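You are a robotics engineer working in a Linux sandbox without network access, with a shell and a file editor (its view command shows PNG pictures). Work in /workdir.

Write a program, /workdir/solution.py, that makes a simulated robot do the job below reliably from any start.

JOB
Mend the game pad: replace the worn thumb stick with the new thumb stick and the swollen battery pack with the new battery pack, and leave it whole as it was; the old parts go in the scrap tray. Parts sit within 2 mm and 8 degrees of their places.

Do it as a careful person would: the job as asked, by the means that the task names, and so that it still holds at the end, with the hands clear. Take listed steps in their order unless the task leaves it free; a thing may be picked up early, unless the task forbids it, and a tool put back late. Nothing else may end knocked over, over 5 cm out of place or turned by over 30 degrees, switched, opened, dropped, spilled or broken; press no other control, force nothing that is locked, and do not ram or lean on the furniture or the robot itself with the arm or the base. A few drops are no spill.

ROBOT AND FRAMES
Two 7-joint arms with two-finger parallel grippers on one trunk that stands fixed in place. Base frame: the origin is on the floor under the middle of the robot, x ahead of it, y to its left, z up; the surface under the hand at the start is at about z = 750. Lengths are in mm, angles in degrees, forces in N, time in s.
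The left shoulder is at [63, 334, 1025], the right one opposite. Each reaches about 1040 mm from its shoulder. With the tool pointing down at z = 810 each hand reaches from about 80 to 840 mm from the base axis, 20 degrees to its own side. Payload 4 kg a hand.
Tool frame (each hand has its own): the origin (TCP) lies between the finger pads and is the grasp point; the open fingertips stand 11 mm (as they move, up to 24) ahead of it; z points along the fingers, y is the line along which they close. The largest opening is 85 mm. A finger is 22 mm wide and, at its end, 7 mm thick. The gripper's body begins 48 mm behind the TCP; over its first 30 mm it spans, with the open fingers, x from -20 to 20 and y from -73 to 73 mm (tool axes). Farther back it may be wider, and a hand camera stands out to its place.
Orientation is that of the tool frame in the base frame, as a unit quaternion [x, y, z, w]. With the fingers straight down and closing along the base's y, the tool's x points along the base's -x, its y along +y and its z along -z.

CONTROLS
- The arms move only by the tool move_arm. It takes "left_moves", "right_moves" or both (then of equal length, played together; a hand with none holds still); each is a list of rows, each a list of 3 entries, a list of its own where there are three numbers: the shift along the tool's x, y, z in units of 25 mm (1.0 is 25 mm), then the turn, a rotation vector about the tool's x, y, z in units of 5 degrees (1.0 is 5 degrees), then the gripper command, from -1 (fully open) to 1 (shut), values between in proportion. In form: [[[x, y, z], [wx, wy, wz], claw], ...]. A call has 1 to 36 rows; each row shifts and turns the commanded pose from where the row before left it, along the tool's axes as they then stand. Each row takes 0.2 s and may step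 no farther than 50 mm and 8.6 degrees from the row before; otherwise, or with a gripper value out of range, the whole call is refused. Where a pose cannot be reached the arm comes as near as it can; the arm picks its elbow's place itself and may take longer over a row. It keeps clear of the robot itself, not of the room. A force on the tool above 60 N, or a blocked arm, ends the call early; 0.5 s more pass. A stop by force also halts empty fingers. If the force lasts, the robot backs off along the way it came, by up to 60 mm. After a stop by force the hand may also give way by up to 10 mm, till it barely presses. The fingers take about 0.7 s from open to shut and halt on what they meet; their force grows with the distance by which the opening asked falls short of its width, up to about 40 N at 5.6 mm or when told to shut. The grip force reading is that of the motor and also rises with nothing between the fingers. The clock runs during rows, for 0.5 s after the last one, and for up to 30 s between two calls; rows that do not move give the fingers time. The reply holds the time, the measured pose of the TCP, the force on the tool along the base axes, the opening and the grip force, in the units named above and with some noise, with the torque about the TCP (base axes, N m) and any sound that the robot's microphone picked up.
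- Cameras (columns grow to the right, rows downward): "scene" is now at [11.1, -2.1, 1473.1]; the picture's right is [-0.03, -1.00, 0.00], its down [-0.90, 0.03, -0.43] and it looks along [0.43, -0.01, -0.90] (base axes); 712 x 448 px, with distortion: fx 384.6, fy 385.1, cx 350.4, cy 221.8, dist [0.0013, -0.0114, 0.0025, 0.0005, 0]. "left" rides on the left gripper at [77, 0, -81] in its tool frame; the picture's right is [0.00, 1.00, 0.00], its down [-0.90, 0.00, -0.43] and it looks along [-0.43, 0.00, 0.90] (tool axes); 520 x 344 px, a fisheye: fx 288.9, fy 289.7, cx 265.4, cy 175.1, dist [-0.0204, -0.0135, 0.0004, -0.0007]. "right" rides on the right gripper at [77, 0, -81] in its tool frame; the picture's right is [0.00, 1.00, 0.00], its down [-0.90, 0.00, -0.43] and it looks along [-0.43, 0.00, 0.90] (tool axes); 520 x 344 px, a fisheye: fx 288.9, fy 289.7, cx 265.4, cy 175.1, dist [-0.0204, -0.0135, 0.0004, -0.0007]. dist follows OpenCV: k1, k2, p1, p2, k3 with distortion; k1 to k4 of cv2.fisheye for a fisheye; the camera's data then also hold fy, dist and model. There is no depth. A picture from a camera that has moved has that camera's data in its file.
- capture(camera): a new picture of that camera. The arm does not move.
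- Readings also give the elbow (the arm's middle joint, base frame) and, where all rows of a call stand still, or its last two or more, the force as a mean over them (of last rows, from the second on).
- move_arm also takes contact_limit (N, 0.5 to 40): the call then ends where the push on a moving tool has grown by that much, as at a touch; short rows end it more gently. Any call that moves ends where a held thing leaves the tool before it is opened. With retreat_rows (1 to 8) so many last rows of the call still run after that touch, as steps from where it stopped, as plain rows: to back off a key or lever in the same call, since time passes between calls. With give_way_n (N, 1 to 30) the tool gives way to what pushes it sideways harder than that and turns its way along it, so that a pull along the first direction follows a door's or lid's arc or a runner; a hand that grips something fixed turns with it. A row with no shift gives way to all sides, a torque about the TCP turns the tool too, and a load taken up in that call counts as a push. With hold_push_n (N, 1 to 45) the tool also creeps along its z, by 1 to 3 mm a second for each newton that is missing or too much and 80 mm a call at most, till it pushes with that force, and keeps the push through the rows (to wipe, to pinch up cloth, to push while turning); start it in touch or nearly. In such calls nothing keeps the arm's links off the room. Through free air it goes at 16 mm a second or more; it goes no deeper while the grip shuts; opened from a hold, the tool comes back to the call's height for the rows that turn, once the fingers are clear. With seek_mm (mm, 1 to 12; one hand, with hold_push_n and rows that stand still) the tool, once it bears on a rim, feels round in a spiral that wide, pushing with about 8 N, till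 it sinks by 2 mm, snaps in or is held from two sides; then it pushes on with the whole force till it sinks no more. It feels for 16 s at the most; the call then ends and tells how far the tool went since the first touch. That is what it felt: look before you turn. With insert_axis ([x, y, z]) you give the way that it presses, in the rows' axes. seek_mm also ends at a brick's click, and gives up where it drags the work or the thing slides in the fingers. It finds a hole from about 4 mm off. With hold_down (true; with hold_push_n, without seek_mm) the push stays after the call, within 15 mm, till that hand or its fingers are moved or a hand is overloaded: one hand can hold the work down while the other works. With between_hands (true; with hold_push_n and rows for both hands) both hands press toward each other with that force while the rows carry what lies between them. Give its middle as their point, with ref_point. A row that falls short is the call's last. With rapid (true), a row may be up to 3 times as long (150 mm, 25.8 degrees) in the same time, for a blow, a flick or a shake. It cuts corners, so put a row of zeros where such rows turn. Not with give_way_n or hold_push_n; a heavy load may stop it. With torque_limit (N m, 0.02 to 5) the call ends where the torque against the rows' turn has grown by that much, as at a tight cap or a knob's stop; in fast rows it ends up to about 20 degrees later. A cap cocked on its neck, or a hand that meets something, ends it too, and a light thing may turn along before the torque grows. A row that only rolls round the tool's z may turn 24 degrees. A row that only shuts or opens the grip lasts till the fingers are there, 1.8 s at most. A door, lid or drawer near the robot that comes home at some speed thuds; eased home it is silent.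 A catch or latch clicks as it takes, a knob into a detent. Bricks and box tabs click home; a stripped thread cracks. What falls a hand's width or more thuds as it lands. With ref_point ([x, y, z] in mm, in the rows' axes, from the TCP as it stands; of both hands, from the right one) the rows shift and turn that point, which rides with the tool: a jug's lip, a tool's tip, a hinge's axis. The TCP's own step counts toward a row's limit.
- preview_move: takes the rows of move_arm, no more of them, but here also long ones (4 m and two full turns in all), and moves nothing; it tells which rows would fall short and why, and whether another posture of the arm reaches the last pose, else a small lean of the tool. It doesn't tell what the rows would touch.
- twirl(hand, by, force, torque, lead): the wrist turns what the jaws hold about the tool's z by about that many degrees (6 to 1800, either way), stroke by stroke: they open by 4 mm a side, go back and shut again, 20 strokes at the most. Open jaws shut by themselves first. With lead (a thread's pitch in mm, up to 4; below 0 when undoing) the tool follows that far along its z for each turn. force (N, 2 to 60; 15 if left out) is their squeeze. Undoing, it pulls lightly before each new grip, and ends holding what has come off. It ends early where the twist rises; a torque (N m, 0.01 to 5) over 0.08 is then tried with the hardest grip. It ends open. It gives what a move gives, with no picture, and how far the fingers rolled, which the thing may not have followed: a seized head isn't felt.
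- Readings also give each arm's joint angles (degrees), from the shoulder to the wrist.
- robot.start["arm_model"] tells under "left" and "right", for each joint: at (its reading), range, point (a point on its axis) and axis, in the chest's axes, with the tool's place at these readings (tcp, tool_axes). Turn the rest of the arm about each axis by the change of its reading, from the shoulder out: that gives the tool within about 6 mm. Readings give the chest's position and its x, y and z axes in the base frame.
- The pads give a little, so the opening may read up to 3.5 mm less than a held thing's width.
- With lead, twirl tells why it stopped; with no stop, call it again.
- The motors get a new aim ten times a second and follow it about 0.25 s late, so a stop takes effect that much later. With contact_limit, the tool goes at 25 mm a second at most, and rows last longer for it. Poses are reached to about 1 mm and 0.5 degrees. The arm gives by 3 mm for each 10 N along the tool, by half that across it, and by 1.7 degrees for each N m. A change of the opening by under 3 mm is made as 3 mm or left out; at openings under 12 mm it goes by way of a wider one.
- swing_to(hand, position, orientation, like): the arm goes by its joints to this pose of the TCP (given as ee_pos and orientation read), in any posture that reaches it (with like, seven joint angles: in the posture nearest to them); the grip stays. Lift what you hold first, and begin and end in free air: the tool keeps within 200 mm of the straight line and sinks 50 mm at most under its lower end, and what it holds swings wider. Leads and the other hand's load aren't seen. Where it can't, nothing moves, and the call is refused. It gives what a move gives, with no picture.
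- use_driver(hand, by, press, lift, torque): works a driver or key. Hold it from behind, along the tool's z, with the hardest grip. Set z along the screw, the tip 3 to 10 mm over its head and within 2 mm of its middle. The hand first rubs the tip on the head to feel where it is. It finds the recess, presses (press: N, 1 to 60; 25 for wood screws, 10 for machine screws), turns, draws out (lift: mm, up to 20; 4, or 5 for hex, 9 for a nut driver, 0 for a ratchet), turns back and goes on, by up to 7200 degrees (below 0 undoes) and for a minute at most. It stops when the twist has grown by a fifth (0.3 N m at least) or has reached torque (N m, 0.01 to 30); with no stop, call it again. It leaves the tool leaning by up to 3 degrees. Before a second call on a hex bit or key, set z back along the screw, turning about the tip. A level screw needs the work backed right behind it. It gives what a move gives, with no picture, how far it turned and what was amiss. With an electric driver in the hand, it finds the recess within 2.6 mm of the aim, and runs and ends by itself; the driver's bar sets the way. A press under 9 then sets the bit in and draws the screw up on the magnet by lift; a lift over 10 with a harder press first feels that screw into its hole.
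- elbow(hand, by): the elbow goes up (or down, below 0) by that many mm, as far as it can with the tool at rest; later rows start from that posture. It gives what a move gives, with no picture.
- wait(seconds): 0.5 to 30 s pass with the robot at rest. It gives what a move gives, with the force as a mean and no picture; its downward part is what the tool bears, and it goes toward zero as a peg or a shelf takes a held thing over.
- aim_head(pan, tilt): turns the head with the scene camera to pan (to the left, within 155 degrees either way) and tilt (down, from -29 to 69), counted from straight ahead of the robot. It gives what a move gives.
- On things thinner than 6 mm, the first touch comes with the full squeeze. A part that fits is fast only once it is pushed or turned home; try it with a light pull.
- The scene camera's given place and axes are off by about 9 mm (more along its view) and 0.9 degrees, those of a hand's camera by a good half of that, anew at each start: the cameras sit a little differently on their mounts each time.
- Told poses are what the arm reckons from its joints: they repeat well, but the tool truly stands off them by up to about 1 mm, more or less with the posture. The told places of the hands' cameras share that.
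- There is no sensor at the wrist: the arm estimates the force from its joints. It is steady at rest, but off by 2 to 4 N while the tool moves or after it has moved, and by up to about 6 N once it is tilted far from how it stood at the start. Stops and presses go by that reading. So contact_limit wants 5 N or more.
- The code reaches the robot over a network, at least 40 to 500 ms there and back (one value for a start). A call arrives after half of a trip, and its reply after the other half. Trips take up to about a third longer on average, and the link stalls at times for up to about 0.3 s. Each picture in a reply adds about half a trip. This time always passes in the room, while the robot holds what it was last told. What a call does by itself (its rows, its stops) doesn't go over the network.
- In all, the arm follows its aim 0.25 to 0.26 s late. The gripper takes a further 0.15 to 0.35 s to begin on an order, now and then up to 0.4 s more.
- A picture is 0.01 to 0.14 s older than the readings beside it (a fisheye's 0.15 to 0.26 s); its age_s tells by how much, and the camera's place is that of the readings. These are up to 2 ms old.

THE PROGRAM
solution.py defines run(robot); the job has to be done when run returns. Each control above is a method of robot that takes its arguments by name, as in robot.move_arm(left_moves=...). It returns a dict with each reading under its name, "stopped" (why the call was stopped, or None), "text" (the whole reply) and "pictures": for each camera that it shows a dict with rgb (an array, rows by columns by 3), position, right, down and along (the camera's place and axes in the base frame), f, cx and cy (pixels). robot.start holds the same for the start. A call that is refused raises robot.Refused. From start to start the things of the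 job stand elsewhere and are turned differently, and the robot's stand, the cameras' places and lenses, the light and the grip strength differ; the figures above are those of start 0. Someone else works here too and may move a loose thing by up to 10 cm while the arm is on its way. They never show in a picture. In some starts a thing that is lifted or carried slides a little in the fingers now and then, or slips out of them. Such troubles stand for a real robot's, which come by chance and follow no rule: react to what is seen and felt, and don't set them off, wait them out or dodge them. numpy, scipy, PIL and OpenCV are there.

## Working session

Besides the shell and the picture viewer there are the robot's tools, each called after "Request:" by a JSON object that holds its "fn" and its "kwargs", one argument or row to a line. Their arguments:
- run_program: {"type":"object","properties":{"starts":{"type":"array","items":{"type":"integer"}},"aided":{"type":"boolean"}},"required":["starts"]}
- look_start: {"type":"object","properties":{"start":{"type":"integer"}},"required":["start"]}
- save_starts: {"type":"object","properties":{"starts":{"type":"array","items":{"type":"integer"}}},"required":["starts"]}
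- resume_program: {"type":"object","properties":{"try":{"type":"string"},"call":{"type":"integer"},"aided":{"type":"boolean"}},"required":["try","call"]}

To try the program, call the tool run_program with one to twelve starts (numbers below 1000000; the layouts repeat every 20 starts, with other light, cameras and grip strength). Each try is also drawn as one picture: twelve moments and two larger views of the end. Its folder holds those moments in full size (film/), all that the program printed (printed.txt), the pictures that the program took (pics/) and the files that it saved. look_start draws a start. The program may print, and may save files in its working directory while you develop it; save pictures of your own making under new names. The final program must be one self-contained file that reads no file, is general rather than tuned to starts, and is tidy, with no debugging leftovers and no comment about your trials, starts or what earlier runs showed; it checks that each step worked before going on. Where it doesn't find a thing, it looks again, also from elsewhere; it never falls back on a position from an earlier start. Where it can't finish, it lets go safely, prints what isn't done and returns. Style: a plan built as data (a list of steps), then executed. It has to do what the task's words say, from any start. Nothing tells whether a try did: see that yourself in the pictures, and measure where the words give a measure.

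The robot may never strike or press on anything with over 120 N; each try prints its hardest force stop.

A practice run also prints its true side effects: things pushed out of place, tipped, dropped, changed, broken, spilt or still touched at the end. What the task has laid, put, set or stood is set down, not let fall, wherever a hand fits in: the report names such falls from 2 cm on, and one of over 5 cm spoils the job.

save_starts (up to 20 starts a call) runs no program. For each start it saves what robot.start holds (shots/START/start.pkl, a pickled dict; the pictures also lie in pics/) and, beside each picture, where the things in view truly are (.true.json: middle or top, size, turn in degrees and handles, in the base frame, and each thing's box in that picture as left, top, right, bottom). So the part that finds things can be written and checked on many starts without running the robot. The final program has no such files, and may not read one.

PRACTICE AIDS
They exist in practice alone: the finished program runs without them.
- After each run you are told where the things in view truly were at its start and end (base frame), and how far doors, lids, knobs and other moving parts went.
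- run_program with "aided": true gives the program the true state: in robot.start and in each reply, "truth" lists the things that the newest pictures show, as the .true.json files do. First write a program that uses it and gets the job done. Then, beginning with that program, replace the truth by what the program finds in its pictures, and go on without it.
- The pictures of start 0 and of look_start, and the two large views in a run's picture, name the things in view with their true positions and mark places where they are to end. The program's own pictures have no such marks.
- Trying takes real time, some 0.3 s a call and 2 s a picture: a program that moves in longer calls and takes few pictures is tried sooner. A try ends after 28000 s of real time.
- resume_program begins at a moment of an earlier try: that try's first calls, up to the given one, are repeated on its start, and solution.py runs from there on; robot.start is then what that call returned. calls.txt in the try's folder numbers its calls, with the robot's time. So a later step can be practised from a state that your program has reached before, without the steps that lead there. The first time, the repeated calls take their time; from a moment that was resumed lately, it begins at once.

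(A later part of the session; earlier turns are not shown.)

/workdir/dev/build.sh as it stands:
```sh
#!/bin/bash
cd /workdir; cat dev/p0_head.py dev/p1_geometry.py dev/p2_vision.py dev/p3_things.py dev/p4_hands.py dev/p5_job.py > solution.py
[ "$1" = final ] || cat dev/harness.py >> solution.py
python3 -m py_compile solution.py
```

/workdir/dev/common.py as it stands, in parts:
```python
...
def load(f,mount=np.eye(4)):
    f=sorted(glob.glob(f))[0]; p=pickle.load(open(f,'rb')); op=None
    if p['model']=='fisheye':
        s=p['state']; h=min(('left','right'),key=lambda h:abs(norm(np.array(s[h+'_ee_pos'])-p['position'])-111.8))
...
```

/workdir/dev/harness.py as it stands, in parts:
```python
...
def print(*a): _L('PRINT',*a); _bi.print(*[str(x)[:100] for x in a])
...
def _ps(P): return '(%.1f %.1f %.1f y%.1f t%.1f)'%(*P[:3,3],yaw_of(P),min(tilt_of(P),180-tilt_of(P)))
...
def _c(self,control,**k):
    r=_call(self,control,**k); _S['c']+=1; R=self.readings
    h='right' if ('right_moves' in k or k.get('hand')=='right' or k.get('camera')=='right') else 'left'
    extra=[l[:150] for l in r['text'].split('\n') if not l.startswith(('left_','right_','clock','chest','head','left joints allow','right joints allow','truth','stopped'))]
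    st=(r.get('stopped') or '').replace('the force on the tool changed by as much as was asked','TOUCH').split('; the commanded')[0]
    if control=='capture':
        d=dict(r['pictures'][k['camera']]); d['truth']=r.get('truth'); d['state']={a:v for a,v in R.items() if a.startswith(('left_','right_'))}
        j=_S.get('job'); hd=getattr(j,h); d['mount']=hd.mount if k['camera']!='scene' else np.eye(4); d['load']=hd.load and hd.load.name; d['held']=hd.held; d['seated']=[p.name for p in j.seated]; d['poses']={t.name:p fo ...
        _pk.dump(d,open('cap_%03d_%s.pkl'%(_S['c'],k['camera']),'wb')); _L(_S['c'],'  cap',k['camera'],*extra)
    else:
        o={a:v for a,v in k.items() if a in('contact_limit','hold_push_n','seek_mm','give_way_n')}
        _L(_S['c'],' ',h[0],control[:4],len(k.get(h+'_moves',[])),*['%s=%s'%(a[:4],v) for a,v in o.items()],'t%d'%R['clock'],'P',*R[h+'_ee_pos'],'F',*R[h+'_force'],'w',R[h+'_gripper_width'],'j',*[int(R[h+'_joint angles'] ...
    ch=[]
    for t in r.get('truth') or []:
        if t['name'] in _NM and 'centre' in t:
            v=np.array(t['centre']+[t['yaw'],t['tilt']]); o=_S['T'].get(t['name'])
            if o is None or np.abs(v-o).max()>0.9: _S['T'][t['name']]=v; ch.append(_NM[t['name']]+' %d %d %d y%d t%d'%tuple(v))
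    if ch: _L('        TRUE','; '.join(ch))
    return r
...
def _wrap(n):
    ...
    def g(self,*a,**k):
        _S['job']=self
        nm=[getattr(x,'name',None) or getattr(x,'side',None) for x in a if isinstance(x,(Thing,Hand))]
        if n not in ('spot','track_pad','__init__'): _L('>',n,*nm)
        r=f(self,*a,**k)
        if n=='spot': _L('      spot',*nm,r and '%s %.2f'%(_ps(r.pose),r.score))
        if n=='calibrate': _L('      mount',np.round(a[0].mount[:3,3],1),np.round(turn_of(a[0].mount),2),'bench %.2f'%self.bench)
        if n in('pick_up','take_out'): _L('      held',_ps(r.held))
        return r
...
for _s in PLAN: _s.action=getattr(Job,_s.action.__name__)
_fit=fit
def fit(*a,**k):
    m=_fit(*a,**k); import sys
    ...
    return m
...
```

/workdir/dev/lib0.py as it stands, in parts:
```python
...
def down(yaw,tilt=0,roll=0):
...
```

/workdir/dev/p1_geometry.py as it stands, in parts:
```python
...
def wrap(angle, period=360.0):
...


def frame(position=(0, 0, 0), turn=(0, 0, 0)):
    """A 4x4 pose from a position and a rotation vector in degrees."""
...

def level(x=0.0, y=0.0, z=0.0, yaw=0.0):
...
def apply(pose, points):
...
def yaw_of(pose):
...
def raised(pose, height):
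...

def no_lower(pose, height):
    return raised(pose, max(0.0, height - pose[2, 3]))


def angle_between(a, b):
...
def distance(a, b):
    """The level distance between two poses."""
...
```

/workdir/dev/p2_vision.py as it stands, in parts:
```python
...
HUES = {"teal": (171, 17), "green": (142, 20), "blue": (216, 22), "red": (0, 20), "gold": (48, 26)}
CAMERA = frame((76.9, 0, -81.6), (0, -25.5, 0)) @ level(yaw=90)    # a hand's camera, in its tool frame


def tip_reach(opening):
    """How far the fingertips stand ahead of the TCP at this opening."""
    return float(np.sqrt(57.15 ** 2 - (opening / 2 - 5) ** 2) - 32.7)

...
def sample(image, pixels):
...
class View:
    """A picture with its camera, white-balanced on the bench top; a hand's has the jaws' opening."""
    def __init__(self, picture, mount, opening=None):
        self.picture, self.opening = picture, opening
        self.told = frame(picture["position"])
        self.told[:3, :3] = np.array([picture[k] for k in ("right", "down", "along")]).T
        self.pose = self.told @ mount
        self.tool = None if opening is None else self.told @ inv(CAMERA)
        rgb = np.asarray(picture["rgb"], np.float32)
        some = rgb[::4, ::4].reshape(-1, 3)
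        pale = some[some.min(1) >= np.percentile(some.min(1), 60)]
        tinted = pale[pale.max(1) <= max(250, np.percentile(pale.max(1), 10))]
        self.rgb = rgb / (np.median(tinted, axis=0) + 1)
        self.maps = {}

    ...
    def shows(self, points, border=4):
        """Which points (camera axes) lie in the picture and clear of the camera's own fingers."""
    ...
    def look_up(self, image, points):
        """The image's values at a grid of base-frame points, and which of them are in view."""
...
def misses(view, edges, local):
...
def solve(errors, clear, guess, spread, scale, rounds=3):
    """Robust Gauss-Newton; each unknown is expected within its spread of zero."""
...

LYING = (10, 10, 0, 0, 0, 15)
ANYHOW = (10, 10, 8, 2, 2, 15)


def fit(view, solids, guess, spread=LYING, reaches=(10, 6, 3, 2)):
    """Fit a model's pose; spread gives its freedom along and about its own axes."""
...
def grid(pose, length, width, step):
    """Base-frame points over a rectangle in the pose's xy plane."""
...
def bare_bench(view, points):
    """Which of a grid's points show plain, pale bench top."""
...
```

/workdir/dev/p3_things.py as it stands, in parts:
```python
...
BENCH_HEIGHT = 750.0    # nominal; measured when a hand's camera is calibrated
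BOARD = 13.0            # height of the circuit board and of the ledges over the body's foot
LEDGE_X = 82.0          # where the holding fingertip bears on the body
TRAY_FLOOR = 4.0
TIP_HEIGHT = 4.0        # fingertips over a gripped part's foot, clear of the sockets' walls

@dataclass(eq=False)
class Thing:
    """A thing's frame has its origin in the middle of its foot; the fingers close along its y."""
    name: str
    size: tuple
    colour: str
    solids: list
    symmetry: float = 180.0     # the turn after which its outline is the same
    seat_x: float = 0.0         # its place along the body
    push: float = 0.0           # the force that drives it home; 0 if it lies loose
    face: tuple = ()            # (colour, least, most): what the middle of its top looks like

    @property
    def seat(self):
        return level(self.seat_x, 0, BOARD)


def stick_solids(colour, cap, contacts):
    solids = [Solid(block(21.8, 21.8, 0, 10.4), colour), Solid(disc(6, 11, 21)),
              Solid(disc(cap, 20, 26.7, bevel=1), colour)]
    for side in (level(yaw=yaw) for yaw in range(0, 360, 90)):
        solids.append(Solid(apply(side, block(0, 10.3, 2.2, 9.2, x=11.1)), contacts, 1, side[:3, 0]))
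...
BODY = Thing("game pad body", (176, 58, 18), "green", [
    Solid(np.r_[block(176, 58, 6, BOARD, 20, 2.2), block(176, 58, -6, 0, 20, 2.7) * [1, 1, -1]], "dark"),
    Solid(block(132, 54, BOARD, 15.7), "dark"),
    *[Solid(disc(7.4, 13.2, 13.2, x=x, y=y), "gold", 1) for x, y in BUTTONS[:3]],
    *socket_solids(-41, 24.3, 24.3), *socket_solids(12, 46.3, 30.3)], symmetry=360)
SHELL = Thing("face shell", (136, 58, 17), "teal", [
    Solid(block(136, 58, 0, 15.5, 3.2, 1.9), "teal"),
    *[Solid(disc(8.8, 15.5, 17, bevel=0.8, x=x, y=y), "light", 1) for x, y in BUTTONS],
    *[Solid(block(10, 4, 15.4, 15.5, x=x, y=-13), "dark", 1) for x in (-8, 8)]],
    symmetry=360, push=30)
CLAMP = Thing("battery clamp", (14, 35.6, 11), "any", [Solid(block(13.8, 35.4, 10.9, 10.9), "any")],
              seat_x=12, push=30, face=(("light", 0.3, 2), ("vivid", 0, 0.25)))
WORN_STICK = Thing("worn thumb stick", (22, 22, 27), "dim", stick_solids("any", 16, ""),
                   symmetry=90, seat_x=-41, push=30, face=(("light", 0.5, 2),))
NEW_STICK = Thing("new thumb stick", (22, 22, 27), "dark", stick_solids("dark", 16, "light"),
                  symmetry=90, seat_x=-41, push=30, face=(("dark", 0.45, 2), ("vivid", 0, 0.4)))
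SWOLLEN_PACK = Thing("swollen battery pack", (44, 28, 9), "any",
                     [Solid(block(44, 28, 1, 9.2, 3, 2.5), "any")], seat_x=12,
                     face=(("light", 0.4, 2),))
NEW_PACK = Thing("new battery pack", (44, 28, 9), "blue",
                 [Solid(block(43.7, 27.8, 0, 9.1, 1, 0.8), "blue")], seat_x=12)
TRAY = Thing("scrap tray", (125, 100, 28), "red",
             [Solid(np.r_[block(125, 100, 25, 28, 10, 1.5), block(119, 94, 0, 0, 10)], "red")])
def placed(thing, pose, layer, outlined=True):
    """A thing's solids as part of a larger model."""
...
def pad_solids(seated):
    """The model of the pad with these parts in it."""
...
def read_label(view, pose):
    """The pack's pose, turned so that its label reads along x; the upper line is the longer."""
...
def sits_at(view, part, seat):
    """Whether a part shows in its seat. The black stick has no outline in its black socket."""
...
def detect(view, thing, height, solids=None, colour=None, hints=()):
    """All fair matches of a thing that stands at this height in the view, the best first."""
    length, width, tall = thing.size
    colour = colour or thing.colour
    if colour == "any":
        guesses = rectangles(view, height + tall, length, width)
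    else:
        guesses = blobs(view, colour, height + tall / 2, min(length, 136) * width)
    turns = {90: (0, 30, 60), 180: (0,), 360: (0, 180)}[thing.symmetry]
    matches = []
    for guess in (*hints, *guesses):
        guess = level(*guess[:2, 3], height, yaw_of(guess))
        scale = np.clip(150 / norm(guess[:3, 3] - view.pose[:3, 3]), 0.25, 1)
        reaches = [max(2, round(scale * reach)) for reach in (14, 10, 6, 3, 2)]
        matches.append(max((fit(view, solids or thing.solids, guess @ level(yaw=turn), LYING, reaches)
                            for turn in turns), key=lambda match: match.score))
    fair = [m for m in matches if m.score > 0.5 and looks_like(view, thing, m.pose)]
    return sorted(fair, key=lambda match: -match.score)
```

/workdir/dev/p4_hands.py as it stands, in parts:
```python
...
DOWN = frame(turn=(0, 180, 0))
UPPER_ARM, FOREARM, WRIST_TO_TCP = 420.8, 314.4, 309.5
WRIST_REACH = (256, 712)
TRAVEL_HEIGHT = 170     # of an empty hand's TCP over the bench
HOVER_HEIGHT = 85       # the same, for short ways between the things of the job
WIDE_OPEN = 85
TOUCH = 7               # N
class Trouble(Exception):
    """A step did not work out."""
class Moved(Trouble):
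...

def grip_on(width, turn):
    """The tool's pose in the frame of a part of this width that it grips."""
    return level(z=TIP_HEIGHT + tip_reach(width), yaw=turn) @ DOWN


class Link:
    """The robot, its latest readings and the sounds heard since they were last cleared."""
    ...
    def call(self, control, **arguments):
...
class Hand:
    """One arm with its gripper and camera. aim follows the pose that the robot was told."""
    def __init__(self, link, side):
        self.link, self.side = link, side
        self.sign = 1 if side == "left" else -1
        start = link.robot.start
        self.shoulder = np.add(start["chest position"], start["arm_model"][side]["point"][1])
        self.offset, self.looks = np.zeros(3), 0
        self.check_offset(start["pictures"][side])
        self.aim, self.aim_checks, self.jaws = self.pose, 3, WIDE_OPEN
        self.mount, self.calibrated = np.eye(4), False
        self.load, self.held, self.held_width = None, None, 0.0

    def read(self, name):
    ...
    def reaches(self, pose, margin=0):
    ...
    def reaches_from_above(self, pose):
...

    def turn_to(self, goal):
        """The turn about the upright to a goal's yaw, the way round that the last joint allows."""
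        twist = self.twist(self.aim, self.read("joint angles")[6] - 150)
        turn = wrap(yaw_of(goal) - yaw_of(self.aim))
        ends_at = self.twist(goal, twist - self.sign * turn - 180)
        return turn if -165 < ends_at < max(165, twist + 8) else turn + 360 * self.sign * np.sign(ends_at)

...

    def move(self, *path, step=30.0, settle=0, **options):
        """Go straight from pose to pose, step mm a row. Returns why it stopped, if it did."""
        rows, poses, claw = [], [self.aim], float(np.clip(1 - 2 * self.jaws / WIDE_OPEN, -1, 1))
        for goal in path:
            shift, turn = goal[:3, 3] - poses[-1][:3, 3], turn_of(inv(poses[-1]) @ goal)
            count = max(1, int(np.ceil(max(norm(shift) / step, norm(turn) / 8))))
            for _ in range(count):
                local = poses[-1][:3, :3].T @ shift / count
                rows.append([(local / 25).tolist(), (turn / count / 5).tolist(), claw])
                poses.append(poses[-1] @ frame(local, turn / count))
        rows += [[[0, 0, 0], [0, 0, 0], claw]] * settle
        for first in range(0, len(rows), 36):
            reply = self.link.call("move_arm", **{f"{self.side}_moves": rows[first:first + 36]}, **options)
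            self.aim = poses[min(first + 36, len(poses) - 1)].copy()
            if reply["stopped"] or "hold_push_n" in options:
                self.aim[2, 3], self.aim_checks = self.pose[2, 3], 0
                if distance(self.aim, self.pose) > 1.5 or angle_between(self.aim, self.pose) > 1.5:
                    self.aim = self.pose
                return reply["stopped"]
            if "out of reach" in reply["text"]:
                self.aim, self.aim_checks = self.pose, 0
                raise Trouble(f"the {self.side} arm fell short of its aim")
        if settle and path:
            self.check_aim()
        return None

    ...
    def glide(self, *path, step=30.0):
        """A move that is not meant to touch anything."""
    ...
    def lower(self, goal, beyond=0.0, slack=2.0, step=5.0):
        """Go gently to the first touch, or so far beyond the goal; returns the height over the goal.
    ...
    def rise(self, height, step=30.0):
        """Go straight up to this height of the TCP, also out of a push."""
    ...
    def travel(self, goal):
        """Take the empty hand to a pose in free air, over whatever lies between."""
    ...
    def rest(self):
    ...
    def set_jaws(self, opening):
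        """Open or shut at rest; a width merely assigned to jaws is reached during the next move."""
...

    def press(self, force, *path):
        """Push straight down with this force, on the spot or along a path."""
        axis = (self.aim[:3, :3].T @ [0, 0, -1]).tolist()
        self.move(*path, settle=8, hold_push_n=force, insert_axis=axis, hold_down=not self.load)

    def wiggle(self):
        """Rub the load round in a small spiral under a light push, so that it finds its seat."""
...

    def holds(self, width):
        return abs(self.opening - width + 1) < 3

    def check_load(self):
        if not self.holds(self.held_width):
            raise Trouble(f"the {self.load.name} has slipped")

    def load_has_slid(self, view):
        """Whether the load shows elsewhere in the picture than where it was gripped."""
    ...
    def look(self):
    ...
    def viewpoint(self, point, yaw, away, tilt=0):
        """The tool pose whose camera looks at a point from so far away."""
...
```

```bash
cd /workdir; cat > dev/p5_job.py <<'E'
# ---------------------------------------------------------------- the job

MAP_STEP = 2.5
CARRY_HEIGHTS = (33, 48)    # of a carried part's foot over the bench
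JAW_ROOM = 12               # how much wider than a part the jaws are as they go round it
TRIES = 6


def gap_to(thing, pose, points):
    """How far points lie, seen from above, from a thing's footprint."""
    local = np.abs(apply(inv(flat(pose, 0)), points)[..., :2]) - np.array(thing.size[:2]) / 2
    return norm(np.maximum(local, 0), axis=-1)


class Job:
    def __init__(self, robot):
        self.link = Link(robot)
        self.hand, self.holder = Hand(self.link, "left"), Hand(self.link, "right")
        self.bench = BENCH_HEIGHT
        self.poses = {}
        self.seated = [SHELL, CLAMP, WORN_STICK, SWOLLEN_PACK]
        self.scrapped = []
        self.body_held = False
        self.head_offset = np.zeros(3)
        self.map_points, self.map_bare = None, None

    # ------------------------------------------------------------ finding things

    def spot(self, view, thing):
        """Find a thing on the bench in this view and note its pose; tells whether it shows."""
        known = self.poses.get(thing)
        hints = [] if known is None else [known]
        if thing is BODY:
            colour = "teal" if SHELL in self.seated else "green"
            matches = detect(view, BODY, self.bench, pad_solids(self.seated), colour, hints)
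        else:
            matches = detect(view, thing, self.bench, hints=hints)
        if thing not in (BODY, TRAY):
            matches = [m for m in matches if self.top_near(thing, m.pose[:3, 3], 3) <= self.bench]
        matches = [m for m in matches if 120 < m.pose[0, 3] < 700 and abs(m.pose[1, 3]) < 520
                   and m.score > (0.5 if view.tool is None else 0.62)]
        if not matches:
            return False
        pose = max(matches, key=lambda m: m.score - sum(distance(m.pose, hint) for hint in hints) / 500).pose
        if thing is NEW_PACK:
            pose = read_label(view, pose)
        elif hints:
            change = yaw_of(pose) - yaw_of(known)
            pose = pose @ level(yaw=wrap(change, thing.symmetry) - change)
        self.poses[thing] = flat(pose, self.bench)
        return True

    def overview(self):
        """The bench from the head, with both arms out of the way."""
        self.holder.rest()
        self.hand.rest()
        self.link.call("aim_head", pan=5, tilt=63)
        picture = self.link.call("capture", camera="scene")["pictures"]["scene"]
        return View({**picture, "position": picture["position"] + self.head_offset}, np.eye(4))

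    def look_down(self, point, away):
        """A view of a point from above, or None if the hand does not get there."""
        hand = self.hand
        for tilt in (20, 0, 35):
            for turn in sorted(range(-180, 180, 30), key=abs):
                place = hand.viewpoint(point, yaw_of(hand.aim) + turn, away, tilt)
                if hand.reaches_from_above(place) and abs(hand.twist(place)) < 135:
                    hand.jaws = WIDE_OPEN
                    hand.travel(place)
                    return hand.look()
        return None

    def search(self, thing):
        """Look for a thing round its last place, then from the head, then all over the bench."""
        self.free_body()
        known = [self.poses[thing][:3, 3]] if thing in self.poses else []
        sweep = [(x, y, self.bench) for x in (320, 480) for y in (280, 50, -180)]
        for point in known + [None] + sweep:
            view = self.overview() if point is None else self.look_down(point, 270)
            if view and self.spot(view, thing):
                return
        raise Trouble(f"the {thing.name} is not to be seen")

    def calibrate(self):
        """Find how the hand's camera sits, from views of the pad from four sides."""
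        hand, solids, matches = self.hand, pad_solids(self.seated), []
        for twist, tilt in ((-125, 22), (-45, 0), (45, 22), (125, 0)):
            middle = raised(self.poses[BODY], 20)[:3, 3]
            places = [hand.viewpoint(middle, hand.yaw_for(middle, twist), 205, t) for t in (tilt, 22 - tilt, -12)]
            hand.travel(max(places, key=hand.reaches_from_above))
            view = hand.look()
            if not self.spot(view, BODY):
                raise Moved(BODY)
            matches.append(fit(view, solids, self.poses[BODY], ANYHOW, (14, 10, 6, 3, 2, 2)))
        clear = np.concatenate([m.edges[3] for m in matches])

        def errors(values):
            mount, pad = frame(values[:3], values[3:6]), self.poses[BODY] @ level(*values[6:])
            return np.concatenate([misses(m.view, m.edges, inv(m.view.told @ mount) @ pad) for m in matches])

        values = np.zeros(10)
        for scale in (50, 5, 1.5):
            values = solve(errors, clear, values, [5, 5, 5, 1, 1, 1, 20, 20, 0.3, 5], scale)
        if np.percentile(np.abs(errors(values))[clear], 85) > 1.6:
            raise Trouble("the views of the pad disagree")
        hand.mount = frame(values[:3], values[3:6])
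        self.poses[BODY] = self.poses[BODY] @ level(*values[6:])
        self.bench = self.poses[BODY][2, 3]

    def survey(self):
        """Find the things and the bare parts of the bench, and calibrate the hand's camera."""
        self.head_offset = np.zeros(3)
        view = self.overview()
        missing = [t for t in (BODY, TRAY, NEW_STICK, NEW_PACK) if not self.spot(view, t)]
        if BODY in missing:
            self.search(BODY)
        first_seen = self.poses[BODY]
        self.calibrate()
        self.head_offset = (self.poses[BODY] - first_seen)[:3, 3] * [1, 1, 0]
        if norm(self.head_offset) > 42:
            raise Trouble("the pad has moved since the overview")
        self.map_points = grid(level(400, 50, self.bench), 560, 1000, MAP_STEP)
        self.map_bare = bare_bench(view, self.map_points - self.head_offset)
        for thing in {TRAY, NEW_STICK, NEW_PACK} - set(missing):
            self.poses[thing] = frame(self.head_offset) @ self.poses[thing]
        for thing in missing:
            self.search(thing)

    def track_pad(self, view):
        """Refit the pad in a view by the hand; tells whether it is there."""
        hand = self.hand
        for _ in range(2):
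            solids = pad_solids(self.seated)
            if hand.load:
                solids = solids + placed(hand.load, inv(self.poses[BODY]) @ view.tool @ hand.held, 9, False)
            match = fit(view, solids, self.poses[BODY])
            if len(match.edges[0]) < 80:
                match = fit(view, solids, self.poses[BODY], (3, 3, 0, 0, 0, 0), (6, 3, 2))
            if match.score > 0.68:
                self.poses[BODY] = match.pose
                return True
            if not self.spot(view, BODY):
                break
        return False

    def view_pad(self, turn):
        """Go to where the hand's camera has the whole pad before it, and measure the pad."""
        for _ in range(4):
            pad = self.poses[BODY]
            self.hand.jaws = WIDE_OPEN
            self.hand.travel(pad @ level(yaw=turn) @ level(-5, 0, 115) @ DOWN)
            if not self.track_pad(self.hand.look()):
                self.search(BODY)
            elif distance(pad, self.poses[BODY]) < 15 and angle_between(pad, self.poses[BODY]) < 10:
                return
        raise Trouble("the pad cannot be measured")

    def tray_floor(self, view):
        """Points over the tray's floor, and which of them show a part lying there."""
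        points = grid(raised(self.poses[TRAY], TRAY_FLOOR + 5), 108, 82, 1)
        red, seen = view.look_up(view.colour("red"), points)
        return points, seen & (red < 0.3)

    # ------------------------------------------------------------ room on the bench

    def top_near(self, part, points, margin):
        """For each point, the top of the highest thing but this part within a margin of it."""
        poses = {**self.poses, **{p: self.poses[BODY] @ p.seat for p in self.seated if BODY in self.poses}}
        tops = [np.where(gap_to(thing, pose, points) <= margin, pose[2, 3] + thing.size[2], self.bench)
                for thing, pose in poses.items() if thing is not part and thing not in self.scrapped]
        return np.max(tops, axis=0, initial=self.bench)

    def free_place(self):
        """The nearest pose on bare bench for the part in the hand, with room for the fingers."""
        hand, points = self.hand, self.map_points
        part, now = hand.load, hand.aim @ hand.held
        bare = cv2.medianBlur(self.map_bare.astype(np.uint8), 5) > 0
        bare &= self.top_near(part, points, 18) <= self.bench
        bare &= points[..., 0] < max(pose[0, 3] for pose in self.poses.values()) + 45
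        room = cv2.distanceTransform(np.pad(bare, 1).astype(np.uint8), cv2.DIST_L2, 5)[1:-1, 1:-1] * MAP_STEP
        length, width, _ = part.size
        shape = np.r_[grid(level(), length, width, 7).reshape(-1, 3),
                      grid(inv(hand.held), 24, hand.grip.width + 40, 8).reshape(-1, 3)]
        middles = points[::3, ::3][room[::3, ::3] > min(length, width) / 2]
        options = []
        for turn in range(-90, 91, 15):
            cells = (middles[:, None] + apply(level(yaw=yaw_of(now) + turn), shape) - points[0, 0]) / MAP_STEP
            margins = sample(room, cells[..., :2]).min(1)
            costs = (norm(middles[:, :2] - now[:2, 3], axis=1) + 0.8 * abs(turn)
                     - 12 * np.minimum(margins, 18))
            options += [(costs[i], i, turn) for i in np.flatnonzero(margins > 2)]
        for _, index, turn in sorted(options):
            place = level(*middles[index], yaw_of(now) + turn)
            tool = place @ inv(hand.held)
            if (hand.reaches(tool) and hand.reaches(place @ Grip(width).tool, 20) and abs(hand.turn_to(tool)) < 100
                    and not (self.body_held and distance(place, self.poses[BODY] @ level(130)) < 170)):
                return place
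        raise Trouble(f"there is no room for the {part.name} on the bench")

    def carry(self, place):
        """Carry the load to above a place: low, but with room for it to slide in the fingers."""
        hand = self.hand
        part, start, turn = hand.load, hand.aim @ hand.held, hand.turn_to(place @ inv(hand.held))
        shape = grid(level(), max(part.size[0], 24), part.size[1] + 16, 4)
        path = []
        for share in np.linspace(0, 1, int(max(distance(start, place) / 15, abs(turn) / 7.5)) + 2):
            pose = level(*(1 - share) * start[:3, 3] + share * place[:3, 3], yaw_of(place) + (share - 1) * turn)
            top = self.top_near(part, apply(pose, shape), 26).max() - self.bench
            path.append(flat(pose, self.bench + max(np.clip(top + 17, *CARRY_HEIGHTS), top + 6)))
        hand.glide(*[pose @ inv(hand.held) for pose in (no_lower(start, path[0][2, 3]), *path)], step=18)
        hand.check_load()

    # ------------------------------------------------------------ holding the body

    def hold_body(self):
        """Press the pad down by its ledge with the shut right hand, leaning out of the way."""
        holder, pad = self.holder, self.poses[BODY]
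        for pitch in (0, 12, 22, 32):
            corner = (11 * np.sign(pitch), 7, tip_reach(0))
            touch = (pad @ level(LEDGE_X, 5 * np.sign(pitch), BOARD, -90) @ DOWN @ frame(turn=(25, 0, 0))
                     @ frame(turn=(0, -pitch, 0)) @ inv(frame(corner)))
            if holder.reaches(touch):
                break
        else:
            raise Trouble("the right hand does not reach the pad's ledge")
        holder.jaws = 0
        holder.travel(raised(touch, 35))
        self.body_held = True
        if (not self.track_pad(self.hand.look())
                or distance(pad @ level(LEDGE_X), self.poses[BODY] @ level(LEDGE_X)) > 2):
            raise Trouble("the pad has moved")
        if abs(holder.lower(touch, beyond=6)) > 3.5:
            raise Trouble("the right hand missed the pad's ledge")
        holder.press(30, hold_down=True)

    def free_body(self):
        if self.body_held:
            self.body_held = False
            self.holder.rise(self.bench + TRAVEL_HEIGHT + 15, step=20)
        self.holder.rest()

    # ------------------------------------------------------------ taking parts

    def seize(self, part, pose, grip):
        """Go down round a part and grip it."""
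        hand, tool = self.hand, pose @ grip.tool
        near = tool @ level(z=-part.size[2] - 8)
        hand.jaws = grip.width + JAW_ROOM
        hand.glide(no_lower(near, hand.aim[2, 3]), near, step=12)
        if hand.lower(tool) > 3:
            raise Trouble(f"the fingers met something beside the {part.name}")
        hand.set_jaws(0)
        hand.load, hand.grip, hand.held = part, grip, inv(hand.pose) @ pose
        hand.check_load()

    def take_out(self, part):
        """Draw a part out of the pad. Against a push fit the right hand holds the body down."""
        hand = self.hand
        turn = 0 if part.push else self.easy_turn()
        self.view_pad(turn)
        if part.push and not self.body_held:
            self.hold_body()
        seat = self.poses[BODY] @ part.seat
        self.link.sounds = ""
        self.seize(part, seat, Grip(part.size[1], turn))
        gripped = hand.aim
        hand.move(raised(gripped, 16), step=2, settle=2)
        if part.push and "pop" not in self.link.sounds and not self.came_free():
            hand.lower(gripped)
            raise Trouble(f"the {part.name} did not come free")
        self.seated.remove(part)
        self.poses[part] = seat
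        hand.check_load()

    def came_free(self):
        """Whether the load hangs level and easy in the fingers while the pad stays on the bench."""
        hand, view = self.hand, self.hand.look()
        return (hand.holds() and abs(hand.read("force")[2]) < TOUCH
                and not hand.load_has_slid(view) and self.track_pad(view))

    def easy_turn(self):
        """The tool's turn on the pad, along it or against it, that suits the hand's last joint."""
        return min((0, 180), key=lambda turn: abs(self.hand.twist(self.poses[BODY] @ Grip(0, turn).tool)))

    def choose_grip(self, part):
        """The best way to take a loose part: with room for the fingers, and handy for its seat."""
        hand, pose, options = self.hand, self.poses[part], []
        for turn in (0, 90, 180, 270):
            width = part.size[1 - turn // 90 % 2]
            unhandy = abs(wrap(turn - self.easy_turn(), part.seat_symmetry))
            for lean in (0, 10, -10, 22, -22):
                tool = pose @ Grip(width, turn, lean).tool
                if width + JAW_ROOM < WIDE_OPEN and hand.reaches_from_above(tool):
                    tips = np.array([grid(tool @ level(0, side * (width / 2 + 8), tip_reach(width)), 22, 14, 2)
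                                     for side in (-1, 1)])
                    lift = max(0, (self.top_near(part, tips, 0.5) + 0.7 - tips[..., 2]).max())
                    cost = (400 * lift + 100 * abs(lean) + 700 * (unhandy == 90) + 300 * (unhandy == 180)
                            + abs(hand.twist(tool) - 40))
                    options.append((cost, Grip(width, turn, lean, min(lift, 0.3 * part.size[2]))))
        if not options:
            raise Trouble(f"the {part.name} is out of reach")
        return min(options, key=lambda option: option[0])[1]

    def pick_up(self, part):
        """Take a loose part, after a last look from just above it."""
        hand = self.hand
        for _ in range(5):
            grip, expected = self.choose_grip(part), self.poses[part]
            hand.jaws = min(grip.width + 40, WIDE_OPEN)
            hand.travel(expected @ grip.tool @ level(z=-55))
            if not self.spot(hand.look(), part):
                self.search(part)
            elif distance(expected, self.poses[part]) < 15 and angle_between(expected, self.poses[part]) < 12:
                break
        else:
            raise Trouble(f"the {part.name} could not be measured")
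        self.seize(part, self.poses[part], grip)
        view = hand.look()
        hand.held = inv(view.tool) @ fit(view, part.solids, self.poses[part], LYING, (5, 3, 2)).pose
        hand.glide(raised(hand.aim, 15), step=5)
        hand.check_load()

    # ------------------------------------------------------------ leaving parts

    def release(self):
        hand = self.hand
        self.poses[hand.load] = flat(hand.pose @ hand.held, self.bench)
        hand.load = None
        hand.set_jaws(max(hand.grip.width, hand.opening) + JAW_ROOM)
        hand.rise(self.bench + HOVER_HEIGHT + 10, step=12)

    def set_down(self, place):
        """Carry the load to a place, lower it till it stands and let go."""
        self.carry(place)
        if self.hand.lower(place @ inv(self.hand.held), beyond=8, slack=4) > 18:
            raise Trouble(f"something is in the way of the {self.hand.load.name}")
        self.release()

    def put_away(self):
        """Set the load down on bare bench and see it lying there."""
        part = self.hand.load
        self.set_down(self.free_place())
        if not self.spot(self.hand.look(), part):
            self.search(part)

    def line_up(self):
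        """Bring the load to just over its seat; returns the tool's pose with the part home."""
        hand, part = self.hand, self.hand.load
        handy = Grip(0, self.easy_turn()).tool
        home = min((part.seat @ level(yaw=turn) @ inv(hand.held) for turn in range(0, 360, part.seat_symmetry)),
                   key=lambda tool: angle_between(tool, handy))
        for _ in range(3):
            pad = self.poses[BODY]
            self.carry(pad @ home @ level(-45) @ hand.held)
            if not self.track_pad(hand.look()):
                raise Moved(BODY)
            if distance(pad, self.poses[BODY]) < 15:
                break
        pad = self.poses[BODY]
        self.carry(pad @ home @ hand.held)
        if hand.lower(raised(pad @ home, 10)) > 2:
            raise Trouble(f"the {part.name} met something over its seat")
        view = hand.look()
        if hand.load_has_slid(view):
            raise Trouble(f"the {part.name} has slid in the fingers")
        if not self.track_pad(view) or distance(pad @ home, self.poses[BODY] @ home) > 4:
            raise Moved(BODY)
        return self.poses[BODY] @ home

    def drive_home(self, home):
        """Ease the load into its seat; a push fit is pressed till it snaps."""
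        hand, part = self.hand, self.hand.load
        self.link.sounds = ""
        hand.move(raised(home, 8), step=2)
        if hand.lower(home, beyond=3, slack=4, step=2) > 7:
            raise Trouble(f"the {part.name} did not enter its seat")
        hand.check_load()
        if part.push:
            hand.press(part.push)
            if "snap" not in self.link.sounds:
                hand.wiggle()
                hand.press(part.push + 6)
            is_home = "snap" in self.link.sounds
        else:
            hand.wiggle()
            is_home = hand.pose[2, 3] - home[2, 3] < 2.3
        if not is_home:
            raise Trouble(f"the {part.name} did not go home")

    # ------------------------------------------------------------ the steps

    def set_aside(self, part):
        if part in self.seated:
            self.take_out(part)
            self.put_away()
        else:
            self.search(part)

    def scrap(self, part):
        hand = self.hand
        if part in self.seated:
            self.take_out(part)
        else:
            self.pick_up(part)
        self.free_body()
        middle = self.poses[TRAY][:3, 3]
        yaw = hand.yaw_for(middle, np.clip(hand.read("joint angles")[6], -130, 130))
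        self.carry(level(*middle, yaw) @ level(20) @ DOWN @ hand.held)
        if not self.spot(hand.look(), TRAY):
            raise Moved(TRAY)
        spot = apply(self.poses[TRAY], (23 if self.scrapped else -26, 0, TRAY_FLOOR))
        self.set_down(level(*spot, yaw_of(hand.aim @ hand.held)))
        points, covered = self.tray_floor(hand.look())
        if covered[norm(points - spot, axis=-1) < 14].mean() < 0.4:
            raise Trouble(f"the {part.name} is not to be seen in the tray")
        self.scrapped.append(part)

    def install(self, part):
        hand = self.hand
        self.pick_up(part)
        if hand.grip.lean or hand.grip.width != part.size[1]:
            self.put_away()
            self.pick_up(part)
        self.drive_home(self.line_up())
        self.release()
        self.seated.append(part)
        view = hand.look()
        if not (self.track_pad(view) and sits_at(view, part, self.poses[BODY] @ part.seat)):
            self.seated.remove(part)
            raise Trouble(f"the {part.name} does not sit in its place")

    def finish(self):
        self.hand.rest()

    # ------------------------------------------------------------ when a step fails

    def let_go(self):
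        """Set down what the hand holds, and take both hands off the work."""
        hand = self.hand
        if hand.load and hand.load not in self.seated and hand.opening > 3:
            hand.grip = Grip(hand.opening)
            hand.rise(self.bench + CARRY_HEIGHTS[1] + hand.held[2, 3], step=8)
            self.free_body()
            self.put_away()
        elif hand.load:
            self.release()
        hand.rise(self.bench + HOVER_HEIGHT, step=12)
        self.free_body()

    def carry_out(self, step):
        """Try a step till it works; tells whether it did."""
        lost = None
        for _ in range(TRIES):
            try:
                if lost is not None:
                    self.let_go()
                    for thing in lost:
                        self.search(thing)
                step.action(self, *step.parts)
                return True
            except Trouble as trouble:
                print(f"{step.words}: {trouble}")
                if "not to be seen" in str(trouble):
                    break
                lost = [trouble.thing] if isinstance(trouble, Moved) else []
        return False


@dataclass
class Step:
    words: str
    action: object
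    parts: tuple = ()


PLAN = [
    Step("find the things", Job.survey),
    Step("take the face shell off", Job.set_aside, (SHELL,)),
    Step("take the battery clamp off", Job.set_aside, (CLAMP,)),
    Step("scrap the worn thumb stick", Job.scrap, (WORN_STICK,)),
    Step("fit the new thumb stick", Job.install, (NEW_STICK,)),
    Step("scrap the swollen battery pack", Job.scrap, (SWOLLEN_PACK,)),
    Step("fit the new battery pack", Job.install, (NEW_PACK,)),
    Step("put the battery clamp back", Job.install, (CLAMP,)),
    Step("put the face shell back", Job.install, (SHELL,)),
    Step("take the hands clear", Job.finish),
]


def run(robot):
    job = Job(robot)
    for number, step in enumerate(PLAN):
        if not job.carry_out(step):
            job.let_go()
            print("Not done:", "; ".join(left.words for left in PLAN[number:]))
            return
    print("The game pad is mended.")
E
python3 - <<'E'
s=open('dev/p1_geometry.py').read()
s=s.replace('''def no_lower(''','''def flat(pose, height):
    return level(*pose[:2, 3], height, yaw_of(pose))


def no_lower(''')
open('dev/p1_geometry.py','w').write(s)
s=open('dev/p2_vision.py').read()
s=s.replace('''        self.pose = self.told @ mount
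''','''        self.pose = self.told if mount is None else self.told @ mount
        self.freedom = ANYHOW if mount is None else LYING
''')
s=s.replace('''LYING = (10, 10, 0, 0, 0, 15)
ANYHOW = (10, 10, 8, 2, 2, 15)


''','')
s=s.replace('''in its tool frame
''','''in its tool frame

# How far a fit may shift a model along its axes and turn it about them.
LYING = (10, 10, 0, 0, 0, 15)
ANYHOW = (10, 10, 8, 2, 2, 15)
''',1)
open('dev/p2_vision.py','w').write(s)
s=open('dev/p3_things.py').read()
s=s.replace("guess @ level(yaw=turn), LYING, reaches","guess @ level(yaw=turn), view.freedom, reaches").replace("guess = level(*guess[:2, 3], height, yaw_of(guess))","guess = flat(guess, height)")
s=s.replace('''        return level(self.seat_x, 0, BOARD)
''','''        return level(self.seat_x, 0, BOARD)

    @property
    def seat_symmetry(self):
        """Only the sticks may go in turned; the rest goes in the way round that it was."""
        return 90 if self.symmetry == 90 else 360
''')
open('dev/p3_things.py','w').write(s)
s=open('dev/p4_hands.py').read()
s=s.replace('''def grip_on(width, turn):
    """The tool's pose in the frame of a part of this width that it grips."""
    return level(z=TIP_HEIGHT + tip_reach(width), yaw=turn) @ DOWN
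''','''@dataclass
class Grip:
    """A way to take a part: across this width, turned about its upright, leaning about the jaws' line."""
    width: float
    turn: float = 0.0
    lean: float = 0.0
    lift: float = 0.0

    @property
    def tool(self):
        """The tool's pose in the part's frame."""
        return (level(z=TIP_HEIGHT + self.lift, yaw=self.turn) @ frame(turn=(0, self.lean, 0))
                @ level(z=tip_reach(self.width)) @ DOWN)
''')
s=s.replace("        self.mount, self.calibrated = np.eye(4), False\n","        self.mount = None\n")
s=s.replace("self.load, self.held, self.held_width = None, None, 0.0","self.load, self.grip, self.held = None, None, None")
s=s.replace('''    def holds(self, width):
        return abs(self.opening - width + 1) < 3''','''    def holds(self):
        return abs(self.opening - self.grip.width + 1) < 3''').replace("self.holds(self.held_width)","self.holds()")
s=s.replace('''has slipped")''','''is not rightly in the fingers")''')
s=s.replace("def press(self, force, *path):","def press(self, force, *path, **options):").replace("hold_down=not self.load","**options")
s=s.replace('''    def turn_to(''','''    def yaw_for(self, point, twist):
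        """The tool's yaw that gives this twist over a point."""
        x, y, _ = point - self.shoulder
        return np.degrees(np.arctan2(y, x)) + 180 - self.sign * twist

    def turn_to(''').replace("WRIST_REACH = (256, 712)","WRIST_REACH = (253, 722)")
open('dev/p4_hands.py','w').write(s)
s=open('dev/harness.py').read()
s=s.replace("hd=getattr(j,h);","hd=j.hand;")
s=s.replace("r and '%s %.2f'%(_ps(r.pose),r.score))","r and _ps(self.poses[a[1]]),_S.get('det'))")
s=s.replace("a[0].mount","self.hand.mount").replace("_ps(r.held)","_ps(self.hand.held),self.hand.grip")
s=s.replace("_fit=fit\n","""_det=detect
def detect(*a,**k):
    r=_det(*a,**k); _S['det']=['%.2f'%m.score for m in r[:3]]; return r
_fit=fit
""")
open('dev/harness.py','w').write(s)
E
cat > dev/mockall.sh <<'E'
#!/bin/bash
cd /workdir; export OMP_NUM_THREADS=1; a=$1; b=$2; shift 2; m=$(((a+b)/2))
timeout 570 python3 dev/mock.py $a $m "$@" > /tmp/a.txt 2>&1 &
timeout 570 python3 dev/mock.py $((m+1)) $b "$@" > /tmp/b.txt 2>&1; wait; cat /tmp/a.txt /tmp/b.txt | grep -v "is mended\|take the hands clear"
E
chmod +x dev/mockall.sh; dev/build.sh; dev/mockall.sh 0 19
```

```text
<string>:101: RuntimeWarning: invalid value encountered in sqrt
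0 OK t382 calls 166 pics 36 real 17 
1 OK t393 calls 162 pics 36 real 18 
2 OK t373 calls 158 pics 36 real 18 
3 OK t380 calls 160 pics 36 real 17 
4 OK t391 calls 164 pics 38 real 17 
5 OK t364 calls 162 pics 36 real 17 
6 OK t419 calls 180 pics 39 real 17 
    110 COLLISION left 0 
7 OK t354 calls 158 pics 36 real 16 
8 OK t356 calls 158 pics 36 real 16 
9 OK t389 calls 166 pics 36 real 15 
<string>:101: RuntimeWarning: invalid value encountered in sqrt
10 OK t370 calls 162 pics 36 real 17 
11 OK t396 calls 169 pics 38 real 19 
12 OK t369 calls 158 pics 36 real 17 
13 OK t380 calls 162 pics 37 real 18 
14 OK t400 calls 164 pics 36 real 16 
15 OK t380 calls 170 pics 39 real 18 
    105 COLLISION left 0 
16 OK t382 calls 158 pics 36 real 16 
17 OK t366 calls 158 pics 36 real 16 
18 OK t368 calls 158 pics 36 real 16 
19 OK t393 calls 166 pics 36 real 15 
```

```bash
cd /workdir && ls -la . dev runs 2>/dev/null | head -100 && nproc && free -g
```

```text
.:
total 96
drwxr-xr-x  8 agent agent  4096 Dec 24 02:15 .
drwxr-xr-x 22 root  root   4096 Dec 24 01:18 ..
drwxr-xr-x  2 agent agent  4096 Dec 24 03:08 __pycache__
drwxr-xr-x  2 agent agent  4096 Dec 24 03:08 dev
drwxr-xr-x  2 agent agent  4096 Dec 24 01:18 pics
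drwxr-xr-x 14 agent agent  4096 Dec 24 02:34 runs
drwxr-xr-x 22 agent agent  4096 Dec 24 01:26 shots
-rw-r--r--  1 agent agent 60618 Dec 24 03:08 solution.py
drwxr-xr-x  3 agent agent  4096 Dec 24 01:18 start0

dev:
total 1588
drwxr-xr-x 2 agent agent    4096 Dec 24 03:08 .
drwxr-xr-x 8 agent agent    4096 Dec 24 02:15 ..
-rwxr-xr-x 1 agent agent     229 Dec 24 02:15 build.sh
-rw-r--r-- 1 agent agent    2253 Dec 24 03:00 common.py
-rw-r--r-- 1 agent agent     551 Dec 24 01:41 crop.py
-rw-r--r-- 1 agent agent    3843 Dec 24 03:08 harness.py
-rw-r--r-- 1 agent agent     836 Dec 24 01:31 kin.py
-rw-r--r-- 1 agent agent    4812 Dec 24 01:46 lib0.py
-rw-r--r-- 1 agent agent 1454777 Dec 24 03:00 m.png
-rw-r--r-- 1 agent agent   10420 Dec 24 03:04 mock.py
-rwxr-xr-x 1 agent agent     294 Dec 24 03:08 mockall.sh
-rw-r--r-- 1 agent agent     716 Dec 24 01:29 mont.py
-rw-r--r-- 1 agent agent     278 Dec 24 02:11 mount0.pkl
-rw-r--r-- 1 agent agent     509 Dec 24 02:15 p0_head.py
-rw-r--r-- 1 agent agent    2203 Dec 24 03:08 p1_geometry.py
-rw-r--r-- 1 agent agent   13451 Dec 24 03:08 p2_vision.py
-rw-r--r-- 1 agent agent    6197 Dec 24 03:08 p3_things.py
-rw-r--r-- 1 agent agent   11321 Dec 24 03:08 p4_hands.py
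-rw-r--r-- 1 agent agent   23094 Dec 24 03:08 p5_job.py
-rw-r--r-- 1 agent agent    1530 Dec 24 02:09 t0.py
-rw-r--r-- 1 agent agent    4569 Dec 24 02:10 t1.py
-rw-r--r-- 1 agent agent    1083 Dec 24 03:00 t2.py
-rw-r--r-- 1 agent agent     718 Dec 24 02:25 t3.py
-rw-r--r-- 1 agent agent     280 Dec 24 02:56 t4.py
-rw-r--r-- 1 agent agent     597 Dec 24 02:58 t5.py
-rw-r--r-- 1 agent agent     783 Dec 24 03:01 t6.py
-rw-r--r-- 1 agent agent     785 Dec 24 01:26 tab.py

runs:
total 56
drwxr-xr-x 14 agent agent 4096 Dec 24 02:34 .
drwxr-xr-x  8 agent agent 4096 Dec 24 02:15 ..
drwxr-xr-x  3 agent agent 4096 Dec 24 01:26 002_start1
drwxr-xr-x  4 agent agent 4096 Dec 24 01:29 003_start0
drwxr-xr-x  4 agent agent 4096 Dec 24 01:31 004_start0
drwxr-xr-x  4 agent agent 4096 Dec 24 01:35 005_start0
drwxr-xr-x  4 agent agent 4096 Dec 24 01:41 006_start0
drwxr-xr-x  4 agent agent 4096 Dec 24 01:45 007_start0
drwxr-xr-x  4 agent agent 4096 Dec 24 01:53 008_start0
drwxr-xr-x  3 agent agent 4096 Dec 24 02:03 009_start0
drwxr-xr-x  4 agent agent 4096 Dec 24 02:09 010_start0
drwxr-xr-x  4 agent agent 4096 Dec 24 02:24 011_start0
drwxr-xr-x  4 agent agent 4096 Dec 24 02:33 012_start0
drwxr-xr-x  4 agent agent 4096 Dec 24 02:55 013_start0
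2
               total        used        free      shared  buff/cache   available
Mem:               3           0           3           0           0           3
Swap:              0           0           0
```

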